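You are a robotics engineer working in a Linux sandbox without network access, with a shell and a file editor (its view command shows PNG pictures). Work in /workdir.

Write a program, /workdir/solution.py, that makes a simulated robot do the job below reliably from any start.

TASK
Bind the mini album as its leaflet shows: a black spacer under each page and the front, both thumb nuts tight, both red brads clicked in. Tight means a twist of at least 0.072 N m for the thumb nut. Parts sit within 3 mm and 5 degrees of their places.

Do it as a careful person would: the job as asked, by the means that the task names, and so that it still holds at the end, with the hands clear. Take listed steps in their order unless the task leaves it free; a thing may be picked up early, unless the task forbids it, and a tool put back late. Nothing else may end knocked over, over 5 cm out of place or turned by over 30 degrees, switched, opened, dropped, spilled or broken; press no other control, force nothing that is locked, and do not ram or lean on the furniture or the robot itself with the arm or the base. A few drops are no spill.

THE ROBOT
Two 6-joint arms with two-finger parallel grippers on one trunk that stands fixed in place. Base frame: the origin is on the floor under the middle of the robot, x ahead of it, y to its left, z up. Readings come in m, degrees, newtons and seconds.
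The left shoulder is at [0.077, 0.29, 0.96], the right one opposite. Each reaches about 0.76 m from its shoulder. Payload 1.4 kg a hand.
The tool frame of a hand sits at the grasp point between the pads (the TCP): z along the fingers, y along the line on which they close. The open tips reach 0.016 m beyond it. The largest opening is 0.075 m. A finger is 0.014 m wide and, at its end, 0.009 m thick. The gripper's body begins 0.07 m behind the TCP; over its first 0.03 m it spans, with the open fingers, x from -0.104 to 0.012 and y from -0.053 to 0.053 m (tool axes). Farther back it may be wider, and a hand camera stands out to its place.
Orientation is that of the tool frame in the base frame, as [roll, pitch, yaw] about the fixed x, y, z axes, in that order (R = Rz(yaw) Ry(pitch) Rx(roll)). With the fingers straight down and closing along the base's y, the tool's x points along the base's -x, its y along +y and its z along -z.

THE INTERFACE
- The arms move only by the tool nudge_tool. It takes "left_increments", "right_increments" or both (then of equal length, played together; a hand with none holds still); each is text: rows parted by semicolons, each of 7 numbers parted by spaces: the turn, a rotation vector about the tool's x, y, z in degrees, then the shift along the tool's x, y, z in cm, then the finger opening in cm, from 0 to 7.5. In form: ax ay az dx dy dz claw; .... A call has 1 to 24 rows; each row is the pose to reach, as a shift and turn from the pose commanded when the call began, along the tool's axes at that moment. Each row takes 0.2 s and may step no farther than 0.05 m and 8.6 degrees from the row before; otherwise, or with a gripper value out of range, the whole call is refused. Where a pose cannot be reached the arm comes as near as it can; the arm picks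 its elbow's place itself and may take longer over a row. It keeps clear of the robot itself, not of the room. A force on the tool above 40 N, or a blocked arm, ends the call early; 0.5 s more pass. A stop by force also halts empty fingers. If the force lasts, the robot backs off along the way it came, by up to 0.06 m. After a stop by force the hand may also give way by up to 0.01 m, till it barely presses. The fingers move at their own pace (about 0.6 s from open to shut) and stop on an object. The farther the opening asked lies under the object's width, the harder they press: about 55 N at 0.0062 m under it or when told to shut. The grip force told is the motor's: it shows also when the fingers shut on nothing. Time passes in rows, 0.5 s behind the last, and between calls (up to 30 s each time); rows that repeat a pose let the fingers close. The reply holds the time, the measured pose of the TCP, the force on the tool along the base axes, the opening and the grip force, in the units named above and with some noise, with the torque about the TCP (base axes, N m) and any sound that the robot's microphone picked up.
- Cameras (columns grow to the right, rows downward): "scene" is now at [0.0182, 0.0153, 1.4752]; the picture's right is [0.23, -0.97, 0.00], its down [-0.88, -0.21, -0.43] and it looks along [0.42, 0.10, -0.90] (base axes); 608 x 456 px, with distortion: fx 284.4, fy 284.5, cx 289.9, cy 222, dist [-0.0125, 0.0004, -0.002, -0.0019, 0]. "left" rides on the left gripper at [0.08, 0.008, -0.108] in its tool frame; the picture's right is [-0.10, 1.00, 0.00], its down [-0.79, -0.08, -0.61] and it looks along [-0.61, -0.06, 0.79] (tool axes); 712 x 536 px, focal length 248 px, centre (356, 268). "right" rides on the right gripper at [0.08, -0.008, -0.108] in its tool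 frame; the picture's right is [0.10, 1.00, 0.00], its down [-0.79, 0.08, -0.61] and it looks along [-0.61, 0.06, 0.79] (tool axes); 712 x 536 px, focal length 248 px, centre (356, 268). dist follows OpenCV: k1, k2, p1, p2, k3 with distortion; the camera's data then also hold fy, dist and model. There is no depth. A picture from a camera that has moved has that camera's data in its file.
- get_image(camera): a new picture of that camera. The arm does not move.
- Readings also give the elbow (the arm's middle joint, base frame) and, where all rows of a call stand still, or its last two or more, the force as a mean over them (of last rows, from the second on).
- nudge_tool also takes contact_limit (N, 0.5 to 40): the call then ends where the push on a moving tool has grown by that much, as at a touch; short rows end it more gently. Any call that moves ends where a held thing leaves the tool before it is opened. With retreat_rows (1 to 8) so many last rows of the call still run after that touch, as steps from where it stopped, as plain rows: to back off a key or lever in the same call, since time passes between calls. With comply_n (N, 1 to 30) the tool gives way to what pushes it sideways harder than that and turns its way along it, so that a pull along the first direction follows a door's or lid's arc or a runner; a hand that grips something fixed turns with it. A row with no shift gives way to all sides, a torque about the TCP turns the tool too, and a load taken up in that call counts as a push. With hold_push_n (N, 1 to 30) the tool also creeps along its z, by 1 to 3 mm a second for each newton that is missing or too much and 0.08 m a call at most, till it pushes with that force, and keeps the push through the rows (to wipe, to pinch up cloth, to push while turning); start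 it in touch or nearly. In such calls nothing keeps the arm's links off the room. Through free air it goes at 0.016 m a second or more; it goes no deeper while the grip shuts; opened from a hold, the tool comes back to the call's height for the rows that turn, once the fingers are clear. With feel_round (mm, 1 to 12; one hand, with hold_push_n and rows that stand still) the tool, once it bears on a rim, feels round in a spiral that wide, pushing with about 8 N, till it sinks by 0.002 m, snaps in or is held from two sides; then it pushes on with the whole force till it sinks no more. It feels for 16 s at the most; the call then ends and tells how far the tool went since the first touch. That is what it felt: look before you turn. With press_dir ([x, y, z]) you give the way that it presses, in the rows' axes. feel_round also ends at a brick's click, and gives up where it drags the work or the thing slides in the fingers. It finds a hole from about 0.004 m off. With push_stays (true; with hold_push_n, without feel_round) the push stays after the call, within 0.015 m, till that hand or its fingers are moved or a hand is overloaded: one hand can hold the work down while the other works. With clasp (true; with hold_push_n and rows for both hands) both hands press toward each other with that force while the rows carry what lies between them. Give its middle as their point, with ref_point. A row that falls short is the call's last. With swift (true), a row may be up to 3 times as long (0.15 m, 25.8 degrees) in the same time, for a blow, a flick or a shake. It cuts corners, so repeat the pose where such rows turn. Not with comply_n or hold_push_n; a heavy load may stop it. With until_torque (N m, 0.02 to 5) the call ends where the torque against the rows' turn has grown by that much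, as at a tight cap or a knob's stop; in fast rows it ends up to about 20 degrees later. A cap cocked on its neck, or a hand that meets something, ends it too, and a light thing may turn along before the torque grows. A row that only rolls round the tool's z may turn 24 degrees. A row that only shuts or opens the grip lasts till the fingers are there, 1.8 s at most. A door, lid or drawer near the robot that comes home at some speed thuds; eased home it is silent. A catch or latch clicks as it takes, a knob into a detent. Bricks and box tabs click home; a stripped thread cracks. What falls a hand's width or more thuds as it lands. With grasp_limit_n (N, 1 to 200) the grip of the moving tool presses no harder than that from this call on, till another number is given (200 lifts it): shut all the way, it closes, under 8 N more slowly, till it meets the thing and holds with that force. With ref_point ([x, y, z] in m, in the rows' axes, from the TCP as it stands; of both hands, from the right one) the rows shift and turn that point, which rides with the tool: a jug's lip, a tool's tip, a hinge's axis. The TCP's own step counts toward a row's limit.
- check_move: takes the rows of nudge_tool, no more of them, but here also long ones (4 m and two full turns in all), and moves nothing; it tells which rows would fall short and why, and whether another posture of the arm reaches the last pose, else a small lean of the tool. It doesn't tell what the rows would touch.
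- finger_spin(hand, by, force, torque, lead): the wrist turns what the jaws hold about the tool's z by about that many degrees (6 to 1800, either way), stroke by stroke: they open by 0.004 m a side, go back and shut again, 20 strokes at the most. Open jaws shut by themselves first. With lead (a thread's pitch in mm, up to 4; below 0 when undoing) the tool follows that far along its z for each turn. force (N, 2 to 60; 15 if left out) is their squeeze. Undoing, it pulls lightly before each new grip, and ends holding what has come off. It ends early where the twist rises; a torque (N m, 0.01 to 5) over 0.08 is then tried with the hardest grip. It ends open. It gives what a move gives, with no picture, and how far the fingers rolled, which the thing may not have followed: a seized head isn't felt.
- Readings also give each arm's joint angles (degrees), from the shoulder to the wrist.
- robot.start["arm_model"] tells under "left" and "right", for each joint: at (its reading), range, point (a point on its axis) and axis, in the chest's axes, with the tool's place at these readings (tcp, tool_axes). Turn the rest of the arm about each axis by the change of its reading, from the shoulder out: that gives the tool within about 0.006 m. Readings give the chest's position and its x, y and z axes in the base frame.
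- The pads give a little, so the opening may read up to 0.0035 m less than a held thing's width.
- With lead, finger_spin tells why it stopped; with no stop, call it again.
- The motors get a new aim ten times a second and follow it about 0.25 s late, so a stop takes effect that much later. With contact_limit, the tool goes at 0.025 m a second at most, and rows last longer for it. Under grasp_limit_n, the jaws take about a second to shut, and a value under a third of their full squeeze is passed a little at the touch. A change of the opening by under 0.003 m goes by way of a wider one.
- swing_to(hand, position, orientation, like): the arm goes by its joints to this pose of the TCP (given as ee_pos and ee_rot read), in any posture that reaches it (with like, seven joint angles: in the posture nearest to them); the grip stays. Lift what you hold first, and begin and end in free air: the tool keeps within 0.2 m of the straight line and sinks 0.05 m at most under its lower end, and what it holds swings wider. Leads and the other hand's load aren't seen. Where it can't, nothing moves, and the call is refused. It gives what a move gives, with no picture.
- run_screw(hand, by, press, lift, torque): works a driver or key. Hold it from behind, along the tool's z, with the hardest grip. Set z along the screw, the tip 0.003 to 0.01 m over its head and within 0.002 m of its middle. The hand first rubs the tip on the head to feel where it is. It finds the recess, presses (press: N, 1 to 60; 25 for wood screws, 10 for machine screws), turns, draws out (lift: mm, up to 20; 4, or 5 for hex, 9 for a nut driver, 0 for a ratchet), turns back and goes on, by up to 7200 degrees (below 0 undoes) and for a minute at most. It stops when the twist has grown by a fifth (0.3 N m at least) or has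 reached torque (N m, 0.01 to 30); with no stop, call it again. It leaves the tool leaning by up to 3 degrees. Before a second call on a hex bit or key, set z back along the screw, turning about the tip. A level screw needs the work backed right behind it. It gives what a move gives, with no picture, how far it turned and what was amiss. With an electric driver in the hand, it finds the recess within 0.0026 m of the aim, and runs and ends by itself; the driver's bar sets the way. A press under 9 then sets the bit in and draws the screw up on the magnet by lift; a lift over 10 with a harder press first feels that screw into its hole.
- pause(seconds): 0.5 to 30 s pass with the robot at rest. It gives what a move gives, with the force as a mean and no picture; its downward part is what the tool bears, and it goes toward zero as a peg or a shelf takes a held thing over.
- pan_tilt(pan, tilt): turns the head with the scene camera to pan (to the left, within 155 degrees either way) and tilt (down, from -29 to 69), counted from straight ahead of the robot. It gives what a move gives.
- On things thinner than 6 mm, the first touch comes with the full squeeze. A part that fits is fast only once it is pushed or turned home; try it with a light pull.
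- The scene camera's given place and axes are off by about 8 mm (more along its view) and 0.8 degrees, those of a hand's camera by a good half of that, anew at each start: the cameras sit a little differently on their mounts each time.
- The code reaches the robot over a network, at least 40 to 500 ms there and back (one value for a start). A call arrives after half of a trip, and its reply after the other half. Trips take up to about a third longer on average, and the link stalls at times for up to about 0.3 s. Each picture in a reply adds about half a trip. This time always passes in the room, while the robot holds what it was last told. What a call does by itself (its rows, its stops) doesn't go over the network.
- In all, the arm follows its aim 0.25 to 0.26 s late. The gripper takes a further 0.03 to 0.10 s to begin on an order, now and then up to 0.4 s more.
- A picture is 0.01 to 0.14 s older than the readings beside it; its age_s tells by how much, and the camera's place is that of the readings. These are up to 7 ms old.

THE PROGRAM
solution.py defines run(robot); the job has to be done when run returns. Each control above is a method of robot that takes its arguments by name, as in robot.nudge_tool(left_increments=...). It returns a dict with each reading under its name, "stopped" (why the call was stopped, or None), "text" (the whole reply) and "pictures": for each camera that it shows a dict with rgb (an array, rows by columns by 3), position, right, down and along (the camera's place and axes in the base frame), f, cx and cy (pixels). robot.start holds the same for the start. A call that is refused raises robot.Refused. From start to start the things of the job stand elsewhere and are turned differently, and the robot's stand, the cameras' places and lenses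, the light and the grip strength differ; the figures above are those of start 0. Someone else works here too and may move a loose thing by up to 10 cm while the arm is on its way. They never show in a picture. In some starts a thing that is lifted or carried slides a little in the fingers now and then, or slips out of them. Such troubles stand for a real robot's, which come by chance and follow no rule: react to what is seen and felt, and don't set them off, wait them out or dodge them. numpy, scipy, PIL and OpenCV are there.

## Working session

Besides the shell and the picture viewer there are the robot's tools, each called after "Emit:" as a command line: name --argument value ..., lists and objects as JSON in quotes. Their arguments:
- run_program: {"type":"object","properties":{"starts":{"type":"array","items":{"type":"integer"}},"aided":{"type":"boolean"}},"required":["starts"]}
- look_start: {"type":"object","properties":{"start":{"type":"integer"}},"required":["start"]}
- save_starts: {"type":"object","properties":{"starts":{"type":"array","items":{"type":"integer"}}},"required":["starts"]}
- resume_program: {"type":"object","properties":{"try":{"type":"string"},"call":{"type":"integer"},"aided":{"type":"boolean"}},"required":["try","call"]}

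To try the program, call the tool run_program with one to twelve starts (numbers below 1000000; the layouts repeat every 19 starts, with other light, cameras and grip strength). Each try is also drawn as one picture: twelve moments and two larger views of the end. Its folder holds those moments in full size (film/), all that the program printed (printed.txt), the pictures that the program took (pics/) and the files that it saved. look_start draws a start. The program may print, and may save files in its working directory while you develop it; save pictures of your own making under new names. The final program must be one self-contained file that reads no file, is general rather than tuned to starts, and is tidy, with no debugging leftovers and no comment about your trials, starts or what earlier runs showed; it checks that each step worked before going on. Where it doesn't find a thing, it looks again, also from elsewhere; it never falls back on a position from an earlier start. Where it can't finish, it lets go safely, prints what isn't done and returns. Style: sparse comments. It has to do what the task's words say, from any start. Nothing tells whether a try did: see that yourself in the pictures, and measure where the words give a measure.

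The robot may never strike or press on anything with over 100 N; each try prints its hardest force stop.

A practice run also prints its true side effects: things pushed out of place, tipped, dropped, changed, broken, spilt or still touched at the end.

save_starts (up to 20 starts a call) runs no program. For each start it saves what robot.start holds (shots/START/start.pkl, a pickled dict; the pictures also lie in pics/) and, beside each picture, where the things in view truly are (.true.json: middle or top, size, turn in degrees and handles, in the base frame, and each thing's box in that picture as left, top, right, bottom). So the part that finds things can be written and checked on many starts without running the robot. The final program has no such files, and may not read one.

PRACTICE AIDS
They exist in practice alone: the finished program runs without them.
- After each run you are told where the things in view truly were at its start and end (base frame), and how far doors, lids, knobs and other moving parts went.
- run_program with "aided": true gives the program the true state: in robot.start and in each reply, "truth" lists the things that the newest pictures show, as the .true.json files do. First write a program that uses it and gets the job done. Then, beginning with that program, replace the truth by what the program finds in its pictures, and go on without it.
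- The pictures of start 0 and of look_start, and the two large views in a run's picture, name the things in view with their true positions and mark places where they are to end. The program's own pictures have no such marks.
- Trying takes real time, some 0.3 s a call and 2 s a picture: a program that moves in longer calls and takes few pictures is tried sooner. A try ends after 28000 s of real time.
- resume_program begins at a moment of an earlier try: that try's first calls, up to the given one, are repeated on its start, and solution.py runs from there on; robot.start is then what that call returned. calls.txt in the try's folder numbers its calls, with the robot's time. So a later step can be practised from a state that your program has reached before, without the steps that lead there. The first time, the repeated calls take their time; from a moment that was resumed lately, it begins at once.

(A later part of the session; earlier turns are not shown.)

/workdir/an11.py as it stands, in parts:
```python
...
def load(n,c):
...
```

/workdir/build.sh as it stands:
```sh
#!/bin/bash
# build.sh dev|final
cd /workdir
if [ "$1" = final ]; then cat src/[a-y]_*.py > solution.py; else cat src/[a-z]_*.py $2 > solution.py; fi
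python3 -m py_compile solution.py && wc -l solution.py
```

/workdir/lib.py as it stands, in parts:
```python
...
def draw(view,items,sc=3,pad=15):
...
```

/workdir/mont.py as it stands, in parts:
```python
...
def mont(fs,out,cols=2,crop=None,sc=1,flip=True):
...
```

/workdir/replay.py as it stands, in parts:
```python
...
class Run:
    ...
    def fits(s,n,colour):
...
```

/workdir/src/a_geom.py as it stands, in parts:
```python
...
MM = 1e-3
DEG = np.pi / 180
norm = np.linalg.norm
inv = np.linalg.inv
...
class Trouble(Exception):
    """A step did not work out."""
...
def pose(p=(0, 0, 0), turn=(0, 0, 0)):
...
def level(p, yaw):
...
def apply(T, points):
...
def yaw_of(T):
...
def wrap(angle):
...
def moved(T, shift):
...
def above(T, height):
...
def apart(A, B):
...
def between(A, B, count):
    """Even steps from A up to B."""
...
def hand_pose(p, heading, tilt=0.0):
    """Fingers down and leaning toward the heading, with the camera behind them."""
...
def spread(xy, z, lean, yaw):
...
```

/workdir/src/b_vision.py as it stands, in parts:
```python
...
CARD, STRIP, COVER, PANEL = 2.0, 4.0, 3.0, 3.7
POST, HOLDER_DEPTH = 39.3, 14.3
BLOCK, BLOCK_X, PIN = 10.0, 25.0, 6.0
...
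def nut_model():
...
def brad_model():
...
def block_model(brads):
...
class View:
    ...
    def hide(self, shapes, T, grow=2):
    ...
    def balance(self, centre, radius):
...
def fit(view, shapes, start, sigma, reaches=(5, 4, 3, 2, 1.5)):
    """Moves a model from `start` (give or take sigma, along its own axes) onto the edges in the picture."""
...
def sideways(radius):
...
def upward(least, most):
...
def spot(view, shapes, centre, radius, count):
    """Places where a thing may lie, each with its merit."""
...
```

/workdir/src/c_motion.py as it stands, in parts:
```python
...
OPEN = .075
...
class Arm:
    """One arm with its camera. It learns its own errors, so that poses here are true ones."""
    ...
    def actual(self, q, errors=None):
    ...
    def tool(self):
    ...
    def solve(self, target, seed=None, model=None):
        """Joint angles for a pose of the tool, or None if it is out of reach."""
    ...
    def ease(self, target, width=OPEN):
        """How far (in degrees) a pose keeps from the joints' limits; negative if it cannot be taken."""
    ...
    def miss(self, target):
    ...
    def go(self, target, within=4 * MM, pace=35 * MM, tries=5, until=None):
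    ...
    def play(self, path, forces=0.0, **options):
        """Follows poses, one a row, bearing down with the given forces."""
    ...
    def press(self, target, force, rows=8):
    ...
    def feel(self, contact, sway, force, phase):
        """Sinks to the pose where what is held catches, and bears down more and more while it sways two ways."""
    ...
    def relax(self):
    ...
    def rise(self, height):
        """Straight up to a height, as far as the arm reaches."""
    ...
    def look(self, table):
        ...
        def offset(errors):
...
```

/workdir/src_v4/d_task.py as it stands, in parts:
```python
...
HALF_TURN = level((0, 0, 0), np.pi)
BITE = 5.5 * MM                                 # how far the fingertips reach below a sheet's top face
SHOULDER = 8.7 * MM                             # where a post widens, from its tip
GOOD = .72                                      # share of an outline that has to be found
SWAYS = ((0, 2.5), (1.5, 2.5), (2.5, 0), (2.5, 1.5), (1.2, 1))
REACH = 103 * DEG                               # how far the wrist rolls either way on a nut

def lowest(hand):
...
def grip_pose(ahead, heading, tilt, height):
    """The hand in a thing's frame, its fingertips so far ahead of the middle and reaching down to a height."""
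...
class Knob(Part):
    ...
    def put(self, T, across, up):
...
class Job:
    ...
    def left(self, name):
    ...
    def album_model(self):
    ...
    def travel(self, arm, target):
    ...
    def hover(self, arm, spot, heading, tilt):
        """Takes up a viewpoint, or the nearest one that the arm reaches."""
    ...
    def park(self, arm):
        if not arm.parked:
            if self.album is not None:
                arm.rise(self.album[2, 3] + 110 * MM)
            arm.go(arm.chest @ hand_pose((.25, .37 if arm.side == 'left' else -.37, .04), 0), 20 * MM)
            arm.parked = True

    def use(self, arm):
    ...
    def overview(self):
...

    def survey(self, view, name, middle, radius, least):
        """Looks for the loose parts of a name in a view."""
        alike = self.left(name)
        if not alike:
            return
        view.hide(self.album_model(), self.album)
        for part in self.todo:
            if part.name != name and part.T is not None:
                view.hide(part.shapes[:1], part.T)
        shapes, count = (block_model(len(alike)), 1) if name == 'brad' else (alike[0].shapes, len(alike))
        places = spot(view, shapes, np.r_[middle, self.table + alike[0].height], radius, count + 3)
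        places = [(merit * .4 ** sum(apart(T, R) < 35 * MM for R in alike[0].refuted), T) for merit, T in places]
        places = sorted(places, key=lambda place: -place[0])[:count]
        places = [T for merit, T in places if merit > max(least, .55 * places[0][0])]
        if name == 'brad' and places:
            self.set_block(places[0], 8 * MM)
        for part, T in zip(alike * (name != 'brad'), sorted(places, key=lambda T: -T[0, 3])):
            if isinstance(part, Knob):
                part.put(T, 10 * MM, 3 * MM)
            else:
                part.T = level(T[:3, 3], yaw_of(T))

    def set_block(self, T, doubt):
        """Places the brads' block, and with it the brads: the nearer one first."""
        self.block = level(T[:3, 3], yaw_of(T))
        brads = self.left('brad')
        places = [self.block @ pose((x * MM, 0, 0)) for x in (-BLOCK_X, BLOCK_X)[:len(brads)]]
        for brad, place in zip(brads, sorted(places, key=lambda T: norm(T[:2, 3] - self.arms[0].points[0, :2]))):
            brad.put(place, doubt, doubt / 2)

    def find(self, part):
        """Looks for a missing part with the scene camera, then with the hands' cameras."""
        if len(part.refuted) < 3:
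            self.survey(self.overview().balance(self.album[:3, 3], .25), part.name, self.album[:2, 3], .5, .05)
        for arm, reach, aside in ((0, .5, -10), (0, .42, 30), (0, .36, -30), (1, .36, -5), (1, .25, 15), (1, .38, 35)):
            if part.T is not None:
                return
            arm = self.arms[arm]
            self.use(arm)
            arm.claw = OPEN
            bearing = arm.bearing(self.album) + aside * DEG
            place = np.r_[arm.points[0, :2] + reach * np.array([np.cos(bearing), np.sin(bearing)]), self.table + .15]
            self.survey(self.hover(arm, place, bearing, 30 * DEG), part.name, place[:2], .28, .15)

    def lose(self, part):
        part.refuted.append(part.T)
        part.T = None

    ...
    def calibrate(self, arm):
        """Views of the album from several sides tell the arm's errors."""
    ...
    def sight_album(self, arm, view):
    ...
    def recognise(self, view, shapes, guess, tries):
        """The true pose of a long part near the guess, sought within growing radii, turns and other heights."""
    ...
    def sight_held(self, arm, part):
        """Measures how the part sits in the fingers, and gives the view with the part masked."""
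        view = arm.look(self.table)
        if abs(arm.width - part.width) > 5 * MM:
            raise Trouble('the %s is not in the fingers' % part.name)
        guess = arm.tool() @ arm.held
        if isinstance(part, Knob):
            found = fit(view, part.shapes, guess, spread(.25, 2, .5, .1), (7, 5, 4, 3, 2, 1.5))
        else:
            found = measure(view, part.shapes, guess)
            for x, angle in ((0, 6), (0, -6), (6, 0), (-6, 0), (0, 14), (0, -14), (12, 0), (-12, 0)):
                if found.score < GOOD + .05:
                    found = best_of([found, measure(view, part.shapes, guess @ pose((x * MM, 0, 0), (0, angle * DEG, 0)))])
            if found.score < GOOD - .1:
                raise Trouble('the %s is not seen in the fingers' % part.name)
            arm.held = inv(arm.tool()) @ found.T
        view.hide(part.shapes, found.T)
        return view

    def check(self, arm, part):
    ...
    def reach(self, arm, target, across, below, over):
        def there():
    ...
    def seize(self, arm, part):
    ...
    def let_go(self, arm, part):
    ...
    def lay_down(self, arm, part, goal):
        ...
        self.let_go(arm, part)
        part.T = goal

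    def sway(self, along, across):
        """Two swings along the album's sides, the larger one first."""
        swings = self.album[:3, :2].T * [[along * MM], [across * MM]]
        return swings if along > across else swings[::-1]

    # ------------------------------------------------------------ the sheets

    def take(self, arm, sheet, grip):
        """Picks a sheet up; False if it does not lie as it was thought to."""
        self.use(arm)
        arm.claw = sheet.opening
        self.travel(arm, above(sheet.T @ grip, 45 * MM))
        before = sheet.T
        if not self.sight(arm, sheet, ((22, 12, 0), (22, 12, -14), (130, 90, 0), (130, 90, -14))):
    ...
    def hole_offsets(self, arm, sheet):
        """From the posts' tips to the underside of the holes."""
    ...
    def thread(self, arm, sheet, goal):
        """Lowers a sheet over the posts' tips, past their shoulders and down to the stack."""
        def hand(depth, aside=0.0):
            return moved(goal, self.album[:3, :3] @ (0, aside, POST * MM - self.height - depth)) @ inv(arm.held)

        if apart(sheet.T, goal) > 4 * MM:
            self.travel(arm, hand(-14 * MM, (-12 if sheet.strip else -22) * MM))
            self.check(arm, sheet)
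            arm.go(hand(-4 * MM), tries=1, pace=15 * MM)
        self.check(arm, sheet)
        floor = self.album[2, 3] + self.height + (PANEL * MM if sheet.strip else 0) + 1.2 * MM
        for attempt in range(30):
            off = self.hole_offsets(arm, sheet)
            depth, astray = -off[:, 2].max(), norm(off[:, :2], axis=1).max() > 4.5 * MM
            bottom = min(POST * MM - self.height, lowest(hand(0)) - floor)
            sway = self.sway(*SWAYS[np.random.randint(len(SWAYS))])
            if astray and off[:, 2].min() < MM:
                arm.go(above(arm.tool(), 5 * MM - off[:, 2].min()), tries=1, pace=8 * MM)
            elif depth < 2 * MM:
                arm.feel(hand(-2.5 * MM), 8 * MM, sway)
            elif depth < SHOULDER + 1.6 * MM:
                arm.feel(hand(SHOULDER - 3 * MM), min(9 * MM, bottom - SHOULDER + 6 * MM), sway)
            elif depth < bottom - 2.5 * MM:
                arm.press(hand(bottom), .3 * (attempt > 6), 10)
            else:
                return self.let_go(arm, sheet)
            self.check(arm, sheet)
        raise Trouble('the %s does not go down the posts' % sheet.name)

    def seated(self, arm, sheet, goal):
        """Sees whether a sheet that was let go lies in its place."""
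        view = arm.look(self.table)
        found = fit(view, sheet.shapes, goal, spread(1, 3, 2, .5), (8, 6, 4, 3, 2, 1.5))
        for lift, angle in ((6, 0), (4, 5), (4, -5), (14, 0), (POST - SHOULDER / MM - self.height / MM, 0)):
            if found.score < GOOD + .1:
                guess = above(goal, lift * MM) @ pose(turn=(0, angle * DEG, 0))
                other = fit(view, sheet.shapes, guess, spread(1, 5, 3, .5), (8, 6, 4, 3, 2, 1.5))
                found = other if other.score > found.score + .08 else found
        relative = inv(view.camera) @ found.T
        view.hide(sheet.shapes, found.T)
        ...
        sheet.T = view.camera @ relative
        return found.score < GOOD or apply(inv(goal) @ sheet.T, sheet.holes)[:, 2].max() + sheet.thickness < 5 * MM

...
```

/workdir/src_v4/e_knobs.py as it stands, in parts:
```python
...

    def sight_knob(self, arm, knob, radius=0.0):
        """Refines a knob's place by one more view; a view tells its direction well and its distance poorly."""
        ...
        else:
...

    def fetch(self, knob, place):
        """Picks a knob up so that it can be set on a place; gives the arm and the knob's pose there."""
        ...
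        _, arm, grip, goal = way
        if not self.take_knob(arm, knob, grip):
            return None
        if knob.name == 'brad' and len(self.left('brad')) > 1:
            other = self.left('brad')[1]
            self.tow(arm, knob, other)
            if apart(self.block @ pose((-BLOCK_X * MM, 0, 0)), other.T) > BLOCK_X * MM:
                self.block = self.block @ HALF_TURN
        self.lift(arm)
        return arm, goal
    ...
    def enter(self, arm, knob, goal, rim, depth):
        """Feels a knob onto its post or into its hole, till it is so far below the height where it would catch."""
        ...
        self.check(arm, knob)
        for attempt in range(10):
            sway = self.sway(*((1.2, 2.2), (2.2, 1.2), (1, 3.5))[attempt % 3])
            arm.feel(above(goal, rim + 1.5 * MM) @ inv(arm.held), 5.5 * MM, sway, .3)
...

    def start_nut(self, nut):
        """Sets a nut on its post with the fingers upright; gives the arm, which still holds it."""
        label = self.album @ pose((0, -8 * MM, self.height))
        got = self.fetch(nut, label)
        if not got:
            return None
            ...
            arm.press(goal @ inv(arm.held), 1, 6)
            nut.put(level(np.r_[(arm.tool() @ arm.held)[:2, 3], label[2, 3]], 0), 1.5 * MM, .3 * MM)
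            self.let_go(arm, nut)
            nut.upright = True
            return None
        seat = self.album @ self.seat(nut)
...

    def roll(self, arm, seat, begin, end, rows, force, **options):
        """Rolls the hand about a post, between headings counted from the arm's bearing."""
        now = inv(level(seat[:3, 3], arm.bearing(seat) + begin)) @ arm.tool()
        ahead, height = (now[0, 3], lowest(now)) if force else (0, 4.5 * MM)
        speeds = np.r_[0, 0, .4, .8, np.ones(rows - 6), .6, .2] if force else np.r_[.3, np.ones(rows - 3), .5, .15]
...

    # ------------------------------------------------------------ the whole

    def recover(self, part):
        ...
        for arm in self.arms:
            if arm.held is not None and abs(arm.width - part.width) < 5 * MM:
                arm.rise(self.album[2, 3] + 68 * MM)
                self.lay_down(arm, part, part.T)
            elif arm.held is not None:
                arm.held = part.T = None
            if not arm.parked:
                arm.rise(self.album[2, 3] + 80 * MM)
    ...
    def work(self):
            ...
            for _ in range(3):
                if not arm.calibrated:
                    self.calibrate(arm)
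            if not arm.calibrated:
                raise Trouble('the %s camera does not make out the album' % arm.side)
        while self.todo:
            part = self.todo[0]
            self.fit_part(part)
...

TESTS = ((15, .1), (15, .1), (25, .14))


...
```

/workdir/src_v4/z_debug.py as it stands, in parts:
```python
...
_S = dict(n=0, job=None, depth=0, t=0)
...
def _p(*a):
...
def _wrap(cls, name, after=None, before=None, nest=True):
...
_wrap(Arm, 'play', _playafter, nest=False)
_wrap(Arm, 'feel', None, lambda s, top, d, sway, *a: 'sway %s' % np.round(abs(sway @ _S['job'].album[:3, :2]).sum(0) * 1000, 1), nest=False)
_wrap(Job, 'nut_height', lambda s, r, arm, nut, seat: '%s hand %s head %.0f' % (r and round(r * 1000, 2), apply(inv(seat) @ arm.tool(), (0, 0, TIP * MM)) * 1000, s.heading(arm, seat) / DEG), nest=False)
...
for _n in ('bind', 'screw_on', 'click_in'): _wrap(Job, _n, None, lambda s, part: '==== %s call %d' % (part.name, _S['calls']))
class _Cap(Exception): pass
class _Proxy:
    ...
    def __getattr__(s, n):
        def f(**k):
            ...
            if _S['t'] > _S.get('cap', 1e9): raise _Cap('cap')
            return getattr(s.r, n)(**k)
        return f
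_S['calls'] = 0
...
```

```bash
cd /workdir && cat > ed.py <<'E'
def sub(f,a,b,n=1):
    s=open(f).read(); assert s.count(a)>=1,(f,a); assert n==0 or s.count(a)==n,(f,a,s.count(a)); open(f,'w').write(s.replace(a,b))
def cut(f,a,b,new):
    s=open(f).read(); assert s.count(a)==1,(f,a,s.count(a)); i=s.index(a); j=s.index(b,i+len(a)) if b else len(s); open(f,'w').write(s[:i]+new+s[j:])
A='src/a_geom.py';B='src/b_vision.py';C='src/c_motion.py';D='src/d_task.py';E='src/e_knobs.py';Z='src/z_debug.py'
E
python3 - <<'X'
from ed import *
sub(D,"BITE = 5.5 * MM ","BITE = 4.5 * MM ")
sub(D,"SWAYS = ((0, 2.5), (1.5, 2.5), (2.5, 0), (2.5, 1.5), (1.2, 1))\n","")
sub(D,'''            arm.go(arm.chest @ hand_pose((.25, .37 if arm.side == 'left' else -.37, .04), 0), 20 * MM)
''','''            aside = arm.chest @ hand_pose((.25, .37 if arm.side == 'left' else -.37, .04), 0)
            arm.go(arm.actual(arm.solve(aside, model=arm.nominal)), 20 * MM)
''')
cut(D,'    def survey(','    def set_block','''    def survey(self, view, name, middle, radius, least):
        """Looks for the missing parts of a name in a view."""
        missing = [part for part in self.left(name) if part.T is None]
        if not missing:
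            return
        view.hide(self.album_model(), self.album)
        for part in self.todo:
            if part.T is not None and not part.name == name == 'brad':
                view.hide(part.shapes[:1], part.T)
        shapes, count = (block_model(len(self.left(name))), 1) if name == 'brad' else (missing[0].shapes, len(missing))
        places = spot(view, shapes, np.r_[middle, self.table + missing[0].height], radius, count + 3)
        places = [(merit * .4 ** sum(apart(T, R) < 35 * MM for R in missing[0].refuted), T) for merit, T in places]
        places = sorted(places, key=lambda place: -place[0])[:count]
        places = [T for merit, T in places if merit > max(least, .55 * places[0][0])]
        if name == 'brad' and places:
            self.set_block(places[0], 8 * MM)
        for part, T in zip(missing * (name != 'brad'), sorted(places, key=lambda T: -T[0, 3])):
            if isinstance(part, Knob):
                part.put(T, 10 * MM, 3 * MM)
            else:
                part.T = level(T[:3, 3], yaw_of(T))

''')
cut(D,'    def find(self, part)','    def lose','''    def scan(self, part, middle, radius):
        """Looks for a missing part round a place, with the camera of the nearer hand."""
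        arm = min(self.arms, key=lambda arm: norm(middle - arm.points[0, :2]))
        self.use(arm)
        arm.claw = OPEN
        bearing = arm.bearing(level((*middle, 0), 0))
        place = np.r_[middle - .09 * np.array([np.cos(bearing), np.sin(bearing)]), self.table + .16]
        self.survey(self.hover(arm, place, bearing, 25 * DEG), part.name, middle, radius, .15)

    def find(self, part):
        """Looks for a missing part where it was, on its way to the album, and then all over the table."""
        album = self.album[:2, 3]
        for middle in np.linspace(part.refuted[-1][:2, 3], album, 3) if part.refuted else ():
            if part.T is None:
                self.scan(part, middle, .14)
        if part.T is None and len(part.refuted) < 4:
            self.survey(self.overview().balance(self.album[:3, 3], .25), part.name, album, .42, .05)
        for shift in ((.2, -.1), (0, -.2), (.1, .1), (-.1, .15), (-.05, .28), (-.13, -.1)):
            if part.T is None:
                self.scan(part, album + shift, .16)

''')
sub(D,'''            found = fit(view, part.shapes, guess, spread(.25, 2, .5, .1), (7, 5, 4, 3, 2, 1.5))
        else:''','''            sunk, _ = lock_on(view, part.shapes, guess, upward(-7 * MM, 3 * MM))
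            found = fit(view, part.shapes, sunk, spread(.1, 1, .3, .1), (3, 2, 1.5))
            slip = found.T[2, 3] - guess[2, 3]
            if abs(slip) > MM:
                arm.held = inv(arm.tool()) @ above(guess, slip)
        else:''')
cut(D,'    def sway(self','    # ------------------------------------------------------------ the sheets','''    def feel(self, arm, contact, attempt, swing, force):
        """One try at feeling a thing in; each attempt sways in another way."""
        sway = self.album[:3, :2].T[::1 if attempt % 2 else -1] * swing * (1, .7, 1.25)[attempt % 3]
        arm.feel(contact, sway, force, attempt * np.array([2.4, 3.9]))

''')
cut(D,'        floor = self.album[2, 3] + self.height','    def seated','''        floor = self.album[2, 3] + self.height + (PANEL * MM if sheet.strip else 0) + 1.2 * MM
        trim = np.zeros(3)
        for attempt in range(30):
            off = self.hole_offsets(arm, sheet)
            depth, astray = -off[:, 2].mean(), norm(off[:, :2], axis=1).max() > 4.5 * MM
            bottom = min(POST * MM - self.height, lowest(hand(0)) - floor)
            if astray and off[:, 2].min() < MM:
                arm.go(above(arm.tool(), 5 * MM - off[:, 2].min()), tries=1, pace=8 * MM)
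            elif depth < .8 * MM:
                trim -= .4 * self.album[:3, :2] @ off[:, :2].mean(0) * (attempt > 0 and depth > -3 * MM)
                self.feel(arm, moved(hand(-MM), np.clip(trim, -2 * MM, 2 * MM)), attempt, 2.5 * MM, 2.2)
            elif depth < min(SHOULDER + 1.6 * MM, bottom):
                self.feel(arm, hand(np.clip(depth, 4.5 * MM, SHOULDER)), attempt, 2.5 * MM, 2.2)
            elif depth < bottom - 2.5 * MM:
                arm.press(hand(bottom), .3 * (attempt > 6), 10)
            else:
                return self.let_go(arm, sheet)
            self.check(arm, sheet)
        raise Trouble('the %s does not go down the posts' % sheet.name)

''')
sub(D,'''        return found.score < GOOD or apply(inv(goal) @ sheet.T, sheet.holes)[:, 2].max() + sheet.thickness < 5 * MM''',
'''        gap = apply(inv(goal) @ sheet.T, sheet.holes)[:, 2].max() + sheet.thickness
        return found.score < GOOD or gap < (2 if sheet.name == 'front' else 4.5) * MM''')

cut(E,'    def sight_knob(','    def fetch(','''    def look_past(self, arm, knob):
        """A view that shows a knob on the album, with the arm's errors checked against the album."""
        view = arm.look(self.table)
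        hidden = view.hidden.copy()
        view.hide(knob.shapes, knob.T, 5)
        self.sight_album(arm, view)
        view.hidden = hidden
        return view

    def sight_knob(self, arm, knob, radius=0.0):
        """Refines a knob's place by one more view; a view tells its direction well and its distance poorly."""
        on_album = apart(knob.T, self.album) < 60 * MM
        view = self.look_past(arm, knob) if on_album else arm.look(self.table)
        if not on_album:
            view.hide(self.album_model(), self.album)
        if knob.name == 'brad' and radius and not on_album:
            tries = ((25, 12, 0), (25, 12, -10), (25, 12, 10), (120, 90, 0))
            block = self.recognise(view, block_model(len(self.left('brad'))), self.block, tries)
            if block is None:
                return False
            self.set_block(block, 2 * MM)
        elif radius:
            knob.T, _ = lock_on(view, knob.shapes, knob.T, sideways(radius))
        guess, share = lock_on(view, knob.shapes, knob.T, sideways(6 * MM))
        found = fit(view, knob.shapes, guess, spread(2, .1 if on_album else 2, .3, .1), (3, 3, 2, 1.5))
        if found.score < .5 or share < .5:
            return False
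        ray = found.T[:3, 3] + (0, 0, 6 * MM) - view.camera[:3, 3]
        noise = np.outer(ray, ray) * .025 ** 2 + np.eye(3) * (.3 * MM) ** 2
        doubt = knob.doubt + np.diag([1, 1, 0] if on_album else [.4, .4, .4]) ** 2 * MM ** 2
        gain = doubt @ inv(doubt + noise)
        knob.T, knob.doubt = moved(knob.T, gain @ (found.T - knob.T)[:3, 3]), doubt - gain @ doubt
        return True

    def take_knob(self, arm, knob, grip):
        self.use(arm)
        arm.claw = knob.opening
        for height, radius in ((45, 28), (18, 0), (7, 0))[knob.upright:]:
            self.travel(arm, above(knob.T @ grip, height * MM))
            before = knob.T
            if not self.sight_knob(arm, knob, radius * MM):
                self.lose(knob)
                return False
            if apart(before, knob.T) > 30 * MM or arm.ease(knob.T @ grip, knob.opening) < 0:
                return False
        self.reach(arm, knob.T @ grip, 1.2 * MM, MM, MM)
        self.sight_knob(arm, knob)
        if arm.miss(knob.T @ grip) > 1.6 * MM:
            self.reach(arm, knob.T @ grip, 1.2 * MM, MM, MM)
        if not self.seize(arm, knob):
            return False
        knob.T = arm.tool() @ arm.held
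        if knob.upright and self.sight_knob(arm, knob):
            arm.held = inv(arm.tool()) @ knob.T
        return True

    def tow(self, arm, brad, other):
        """Draws the block nearer by the brad in the fingers, if the other one stands too far out."""
        bearing = arm.bearing(other.T)
        inward = -np.array([np.cos(bearing), np.sin(bearing), 0])
        hand = other.T @ grip_pose(3 * MM, bearing, 47 * DEG, other.clear)
        for shift in np.arange(0, 45, 5) * MM:
            if min(arm.ease(moved(hand, shift * inward + (0, 0, h)), other.opening) for h in (0, 55 * MM)) > 3:
                break
        if shift > 10 * MM:
            before = arm.tool()
            arm.play([before] * 4 + between(before, moved(before, shift * inward), 16), np.r_[1, 2, np.full(18, 3)])
            arm.relax()
            way = (arm.tool() - before)[:3, 3] * (1, 1, 0)
            self.block, brad.T, other.T = (moved(T, way) for T in (self.block, brad.T, other.T))

''')
sub(E,'''        if not self.take_knob(arm, knob, grip):
            return None
''','''        try:
            if not self.take_knob(arm, knob, grip):
                return None
        except Trouble:
            if arm.held is None:
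                self.lose(knob)
            raise
''')
cut(E,'        for attempt in range(10):\n            sway','    def start_nut','''        arm.clicked = False
        for attempt in range(10):
            self.feel(arm, above(goal, rim) @ inv(arm.held), attempt, 2 * MM, 2.2)
            self.check(arm, knob)
            off = self.offset(arm, goal)
            if arm.clicked or off[2] < rim - depth and norm(off[:2]) < 3.5 * MM:
                return
        raise Trouble('the %s does not find its way in' % knob.name)

''')
sub(E,'''        got = self.fetch(nut, label)
''','''        nut.upright = bool(apart(nut.T, label) < 25 * MM)
        got = self.fetch(nut, label)
''')
sub(E,'''            nut.put(level(np.r_[(arm.tool() @ arm.held)[:2, 3], label[2, 3]], 0), 1.5 * MM, .3 * MM)
            self.let_go(arm, nut)
            nut.upright = True
''','''            nut.put(level(np.r_[(arm.tool() @ arm.held)[:2, 3], label[2, 3]], 0), 2 * MM, .1 * MM)
            self.let_go(arm, nut)
''')
cut(E,'    def roll(self','    # ------------------------------------------------------------ the whole','''    def post(self, arm, seat, heading):
        """A nut's seat, turned to a heading that counts from the arm's bearing."""
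        return level(seat[:3, 3], arm.bearing(seat) + heading)

    def heading(self, arm, seat):
        return wrap(yaw_of(arm.tool()) + np.pi - arm.bearing(seat))

    def turn(self, arm, seat, rows, force, **options):
        """Turns the nut in the fingers clockwise, bearing down on it; tells whether its twist ended that."""
        begin = self.heading(arm, seat)
        now = inv(self.post(arm, seat, begin)) @ arm.tool()
        grip = grip_pose((inv(arm.held) if arm.held is not None else now)[0, 3] * 0 + now[0, 3], 0, 0, lowest(now))
        speeds = np.r_[0, 0, .4, .8, np.ones(rows - 6), .6, .2]
        path = [self.post(arm, seat, begin - t * (begin + REACH)) @ grip for t in np.cumsum(speeds) / speeds.sum()]
        return arm.play(path, force * np.r_[.5, np.ones(rows - 3), .5, 0], swift=True, **options)

    def turn_back(self, arm, nut, seat, trim):
        """Rolls the open fingers back round the nut; gives the correction for the next time."""
        begin = self.heading(arm, seat)
        speeds = np.r_[.3, np.ones(10), .5, .15]
        heights = np.r_[np.full(10, 8), 7, 6, 5] * MM
        arm.play([moved(self.post(arm, seat, begin + t * (REACH - begin)) @ grip_pose(0, 0, 0, h), t * trim)
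                  for t, h in zip(np.cumsum(speeds) / speeds.sum(), heights)], swift=True)
        self.nut_height(arm, nut, seat)
        target = self.post(arm, seat, REACH) @ grip_pose(0, 0, 0, 5 * MM)
        off = (arm.tool() - target)[:3, 3]
        if norm(off[:2]) > 1.5 * MM or abs(off[2]) > 2.5 * MM:
            self.reach(arm, target, 1.5 * MM, 2.5 * MM, 2.5 * MM)
        return np.clip(trim - .4 * off, -4 * MM, 4 * MM)

    def nut_height(self, arm, nut, seat):
        """How far a nut on its post stands over the front; None if it is not there."""
        view = self.look_past(arm, nut)
        guess, share = lock_on(view, nut.shapes, seat, upward(-2 * MM, 11 * MM))
        found = fit(view, nut.shapes, guess, spread(.15, 1, .3, .1), (3, 2, 1.5))
        if share < .6:
            return None
        nut.T = above(seat, found.T[2, 3] - seat[2, 3])
        return nut.T[2, 3] - seat[2, 3]

    def screw_on(self, nut):
        seat = self.album @ self.seat(nut)
        arm = self.start_nut(nut)
        if not arm:
            return False
        arm.press(arm.tool(), FORCE)
        self.check(arm, nut)
        self.turn(arm, seat, 24, FORCE)
        self.check(arm, nut)
        nut.started, nut.T = True, above(seat, self.offset(arm, seat)[2])
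        stops, trim = 0, np.zeros(3)
        for stroke in range(24):
            arm.held = None
            arm.grip(nut.opening)
            if self.nut_height(arm, nut, seat) is None:
                nut.started = False
                self.lose(nut)
                raise Trouble('the nut is not on its post')
            if stops == len(TESTS):
                break
            trim = self.turn_back(arm, nut, seat, trim)
            squeeze, limit = TESTS[stops]
            arm.grip(0, squeeze)
            if arm.width > nut.width - 5 * MM:
                stops += self.turn(arm, seat, 24 if stops else 20, FORCE, until_torque=limit)
        self.let_go(arm, nut)
        return True

    def click_in(self, brad):
        seat = self.album @ self.seat(brad)
        got = self.fetch(brad, seat)
        if not got:
            return False
        arm, goal = got
        self.enter(arm, brad, goal, PIN * MM, 1.5 * MM)
        brad.put(seat, .3 * MM, 2 * MM)
        for force in (3, 5, 8, 11):
            if not arm.clicked:
                arm.press(goal @ inv(arm.held), force)
        self.check(arm, brad)
        self.let_go(arm, brad)
        return arm.clicked

''')
sub(E,"(inv(arm.held) if arm.held is not None else now)[0, 3] * 0 + now[0, 3]","now[0, 3]")
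sub(E,'''            if arm.held is not None and abs(arm.width - part.width) < 5 * MM:
                arm.rise(self.album[2, 3] + 68 * MM)
                self.lay_down(arm, part, part.T)
            elif arm.held is not None:
                arm.held = part.T = None
''','''            if arm.held is not None and abs(arm.width - part.width) > 5 * MM:
                arm.held = None
                self.lose(part)
            elif arm.held is not None and apart(part.T, self.album @ self.seat(part)) < 4 * MM:
                self.let_go(arm, part)
            elif arm.held is not None:
                arm.rise(self.album[2, 3] + 68 * MM)
                self.lay_down(arm, part, part.T)
            elif not arm.parked:
                arm.grip(part.opening)
''')
sub(E,'''                if not arm.calibrated:
                    self.calibrate(arm)
''','''                try:
                    if not arm.calibrated:
                        self.calibrate(arm)
                except Trouble as trouble:
                    print(trouble)
''')
sub(E,"TESTS = ((15, .1), (15, .1), (25, .14))","TESTS = ((15, .1), (15, .1), (25, .14))\nFORCE = 3")
sub(Z,"_wrap(Arm, 'feel', None, lambda s, top, d, sway, *a:","_wrap(Arm, 'feel', None, lambda s, top, sway, *a:")
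sub(Z,'''            return getattr(s.r, n)(**k)
''','''            r = getattr(s.r, n)(**k)
            if n == 'get_image' and 'truth' in r: _truth(r['truth'])
            return r
''')
sub(Z,"class _Cap(Exception): pass",'''def _truth(things):
    A = inv(level((.377, -.026, .76), -45 * DEG)); out = []
    for t in things['things'] if isinstance(things, dict) else things:
        p = apply(A, t['centre']) * 1000
        if norm(p[:2]) < 70 and t['name'] in _S.get('watch', ('thumb nut', 'berry brad', 'album back', 'album front')):
            out.append('%s %s y%.0f t%.0f' % (t['name'].split()[1], np.round(p, 1), t['yaw'], t['tilt']))
    if out: _p('TRUE', ' | '.join(out))
_lock0 = lock_on
def lock_on(view, shapes, T, shifts):
    r = _lock0(view, shapes, T, shifts); _p('  lock', (r[0] - T)[:3, 3] * 1000, round(r[1], 2)); return r
class _Cap(Exception): pass''')
X
cat > x2.py <<'E'

_KEYS = {0: [13.4,64.4], 1: [-1,64.1], 2: [6.9,62.8], 3: [7.5,63.6], 4: [10.5,63.4], 5: [-1.2,63.4], 6: [-1.7,64.5], 7: [.8,64], 8: [1.1,63.1], 9: [.8,63.9], 10: [8.2,63.9], 11: [.5,64.6], 12: [-2,64.1], 13: [11.2,61.4], 14: [8.1,63.2], 15: [5.1,63.9], 16: [12.4,64.1], 17: [6.6,63.3], 18: [11.7,63.5]}
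def _patch(job, start):
    global TESTS, FORCE
    k = min(_KEYS, key=lambda k: norm(np.subtract(_KEYS[k], start['head pan, tilt'])))
    _S['cap'] = 450
    if k in (0, 3, 15, 14, 17, 4, 5, 7):
        job.todo = job.todo[10:11]
        job.height = 3.7 * MM
        job.seat = lambda part: pose((*part.place, 31 * MM))
        FORCE = {0: 3, 3: 3, 15: 3, 14: 6, 17: 6, 4: 6, 5: 10, 7: 10}[k]
        if k in (15, 4, 7): TESTS = ((15, .1), (15, .1), (25, .15), (35, .25), (50, .4))
        if k in (3, 17): TESTS = ((10, .06), (10, .08), (15, .1), (15, .12), (20, .15))
        job.find = lambda part: (_ for _ in ()).throw(_Cap()) if len(part.refuted) > 1 or job.vacant else Job.find(job, part)
        _sn = job.start_nut
        def start_nut(nut):
            r = _sn(nut)
            if r: job.vacant = [1]
            return r
        job.start_nut = start_nut
E
./build.sh dev x2.py && python3 lint.py
```

```text
1698 solution.py
unused globals ['run', '_time']
unknown attrs {'score'}
unused methods {'__getattr__'} unused attrs set()
```

```bash
cd /workdir && cat > an54.py <<'E'
from replay import *
import time
ims=[]
for d,col,model,ns in (('013_start15','brass',nut_model(),(14,15,16,17,18,19,20,21,22,23,24)),('012_start0','brass',nut_model(),(210,211,212,213,214,215,216,217,218)),('013_start16','red',brad_model(),range(14,24))):
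    R=Run(d)
    for n in ns:
        try: T,sc=R.fits(n,col)
        except Exception: continue
        v=R.view(n);t=time.time()
        G,s=lock_on(v,model,moved(T,(.012,-.008,0)),sideways(.028));G,s=lock_on(v,model,G,sideways(.006))
        f=fit(v,model,G,spread(2,2,.3,.1),(3,3,2,1.5))
        print(d,n,round(sc,2),(G-T)[:3,3]*1000,round(s,2),(f.T-T)[:3,3]*1000,round(f.score,2),round(time.time()-t,2))
        ims.append(cv2.resize(draw(v,[(model,f.T)],4,10),(170,170))[::-1,::-1])
mont(ims,'v/a.png',10,flip=False)
E
python3 an54.py; python3 - <<'E'
exec(open('/workdir/lib.py').read())
import pickle
class R: pass
for k in (0,1):
    r=R(); r.start=pickle.load(open('/workdir/shots/%d/start.pkl'%k,'rb'))
    for side in ('left','right'):
        arm=Arm(r,side); aside = arm.chest @ hand_pose((.25, .37 if arm.side == 'left' else -.37, .04), 0)
        q=arm.solve(aside, model=arm.nominal); print(q/DEG, arm.low/DEG, arm.high/DEG)
E
```

```text
013_start15 14 0.88 [ 0.89 -0.    0.  ] 0.83 [ 0.11  0.05 -0.1 ] 0.9 0.06
013_start15 15 0.98 [ 1.56 -0.44  0.  ] 0.84 [ 0.71  0.34 -0.41] 0.98 0.06
013_start15 16 0.98 [0.89 0.67 0.  ] 0.83 [ 0.74  0.38 -0.4 ] 0.95 0.05
013_start15 17 1.0 [-1.56  0.22  0.  ] 0.83 [-0.26 -0.11  0.12] 1.0 0.06
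013_start15 18 0.87 [ 1.56 -0.67  0.  ] 0.89 [ 1.54  0.58 -0.73] 1.0 0.06
013_start15 19 0.87 [-0.89 -0.44  0.  ] 0.92 [ 0.01  0.26 -0.03] 0.91 0.05
013_start15 20 0.83 [0.22 0.67 0.  ] 0.76 [ 0.08  0.11 -0.28] 0.83 0.05
013_start15 21 0.54 [-4.89 -4.22  0.  ] 0.76 [-4.01 -4.38 -0.65] 0.92 0.06
013_start15 24 1.0 [ 2.67 -0.67  0.  ] 0.58 [ 1.65  0.59 -1.43] 1.0 0.05
012_start0 210 0.86 [-2.22  0.22  0.  ] 0.76 [-0.93 -0.29  0.26] 0.93 0.06
012_start0 211 0.81 [-0.22 -1.11  0.  ] 0.83 [-1.36 -0.42  0.17] 0.93 0.05
012_start0 212 0.96 [-0.22 -0.44  0.  ] 0.83 [-0.91 -0.23  0.16] 0.93 0.06
012_start0 213 0.92 [0.89 0.67 0.  ] 0.78 [ 0.11  0.1  -0.31] 0.86 0.05
012_start0 214 0.95 [0.22 0.89 0.  ] 0.78 [-0.01 -0.03  0.05] 0.93 0.05
012_start0 215 0.95 [0.22 0.67 0.  ] 0.83 [-0.09 -0.09  0.21] 0.95 0.06
012_start0 216 0.98 [0.89 0.22 0.  ] 0.82 [ 0.02  0.02 -0.01] 0.96 0.06
012_start0 217 0.95 [-0.44 -1.11  0.  ] 0.91 [-0.3  -1.33  1.58] 0.86 0.08
012_start0 218 0.91 [ 0.89 -0.67  0.  ] 0.92 [-0.2  -0.82  1.21] 0.95 0.06
[-16.66  -5.96 105.69  80.27  90.   -16.65] [-148.  -88.    2.  -88.    2. -118.] [173. 118. 175.  88. 178. 118.]
[-16.66  -5.96 105.68  80.28  89.99 -16.65] [-148.  -88.    2.  -88.    2. -118.] [173. 118. 175.  88. 178. 118.]
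[-16.64  -5.96 105.7   80.27  90.   -16.64] [-148.  -88.    2.  -88.    2. -118.] [173. 118. 175.  88. 178. 118.]
[-16.63  -5.96 105.7   80.26  90.01 -16.64] [-148.  -88.    2.  -88.    2. -118.] [173. 118. 175.  88. 178. 118.]
```

View /workdir/v/a.png

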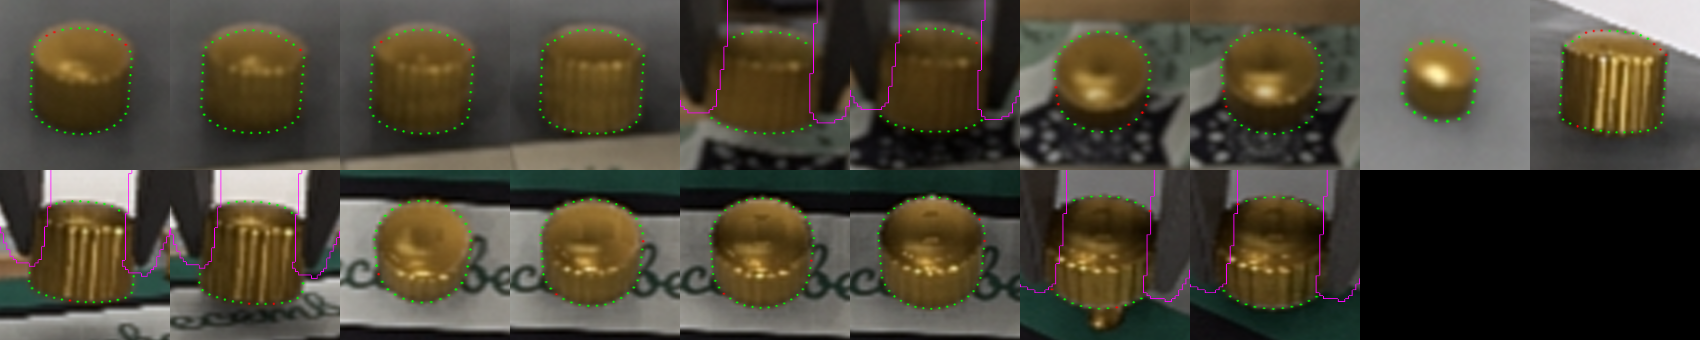

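```bash
cd /workdir && cat > an55.py <<'E'
from replay import *
import time
ims=[]
for d,col,model in (('013_start16','red',brad_model()),('013_start11','red',brad_model())):
    R=Run(d)
    ns=sorted({l[1] for l in R.L if l[0]=='fit' and l[2]==('red',1) and l[1] in R.looks})[:10]
    for n in ns:
        T,sc=R.fits(n,col)
        v=R.view(n);t=time.time()
        G,s=lock_on(v,model,moved(T,(.002,-.003,0)),sideways(.006))
        f=fit(v,model,G,spread(2,2,.3,.1),(3,3,2,1.5))
        print(d,n,round(sc,2),(G-T)[:3,3]*1000,round(s,2),(f.T-T)[:3,3]*1000,round(f.score,2),round(time.time()-t,2))
        ims.append(cv2.resize(draw(v,[(model,f.T)],4,10),(170,170))[::-1,::-1])
mont(ims,'v/a.png',10,flip=False)
E
python3 an55.py
```

```text
013_start16 45 1.0 [0.   0.33 0.  ] 0.87 [-0.04  0.02  0.02] 1.0 0.04
013_start16 46 1.0 [-1.33  0.33  0.  ] 0.8 [-0.47  0.27  0.22] 1.0 0.04
013_start16 47 1.0 [ 0.   -0.33  0.  ] 0.72 [ 0.04 -0.03 -0.02] 1.0 0.04
013_start16 48 1.0 [-0.67  0.33  0.  ] 0.65 [-0.41  0.26  0.15] 1.0 0.04
013_start16 49 0.8 [-1.33 -3.    0.  ] 0.61 [ 0.62 -1.85 -0.59] 0.85 0.03
013_start16 50 0.9 [-1.33 -0.33  0.  ] 0.63 [-0.16 -0.54 -0.18] 0.95 0.03
013_start16 51 0.85 [-1.33  1.67  0.  ] 0.65 [-0.86  0.37  0.12] 0.8 0.03
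013_start16 52 0.8 [-2.  1.  0.] 0.68 [-1.41  1.14  0.68] 0.8 0.03
013_start16 53 0.8 [-0.67 -1.    0.  ] 0.65 [ 0.32 -0.34 -0.11] 0.8 0.03
013_start16 54 0.75 [0.   0.33 0.  ] 0.68 [ 0.13  0.07 -0.02] 0.75 0.03
013_start11 34 1.0 [0.67 0.33 0.  ] 0.76 [ 0.44  0.2  -0.21] 1.0 0.03
013_start11 35 1.0 [-1.33 -0.33  0.  ] 0.69 [-0.7  -0.34  0.18] 1.0 0.03
013_start11 36 1.0 [2.67 0.33 0.  ] 0.62 [ 1.38  0.66 -0.22] 1.0 0.03
013_start11 37 0.97 [ 0.   -0.33  0.  ] 0.58 [-0.33 -0.15  0.04] 0.97 0.04
013_start11 38 0.88 [2.67 0.33 0.  ] 0.68 [ 1.69  0.82 -0.23] 0.88 0.04
013_start11 39 0.82 [4.   2.33 0.  ] 0.66 [ 3.72  1.91 -0.45] 0.7 0.03
013_start11 40 0.94 [-2.67  1.    0.  ] 0.63 [-1.66  0.84  0.23] 0.55 0.03
013_start11 41 0.88 [2.67 0.33 0.  ] 0.64 [2.   1.23 0.09] 0.71 0.03
013_start11 42 0.94 [2.67 0.33 0.  ] 0.63 [ 1.9   1.24 -0.07] 0.71 0.03
013_start11 43 0.88 [2.67 0.33 0.  ] 0.63 [2.04 0.81 0.1 ] 0.78 0.03
```

View /workdir/v/a.png

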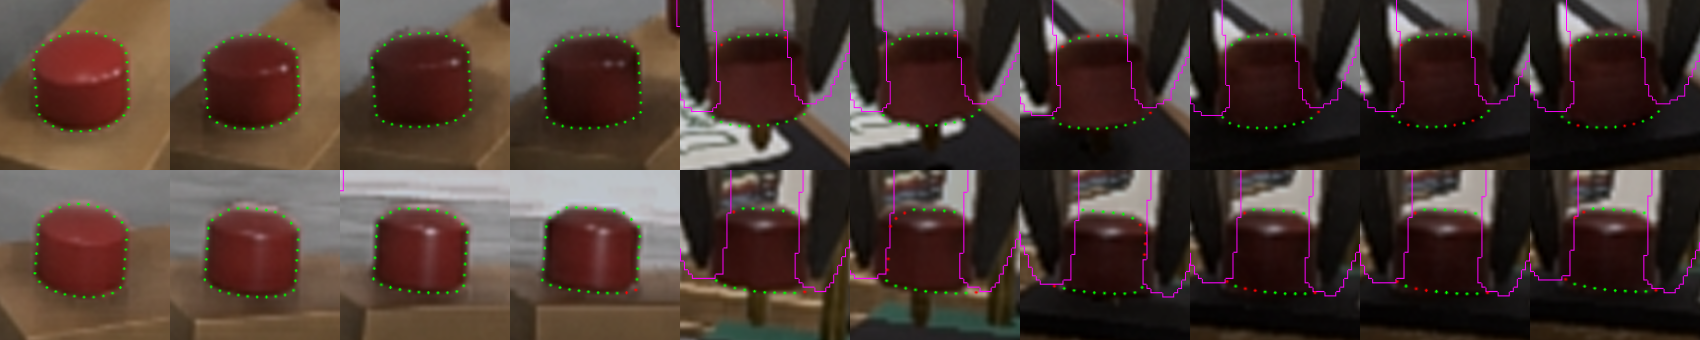

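```bash
cd /workdir && sed -i 's/if found.score < .5 or share < .5:/if found.score < .5 or share < .35:/' src/e_knobs.py && ./build.sh dev x2.py
```

```text
1698 solution.py
```

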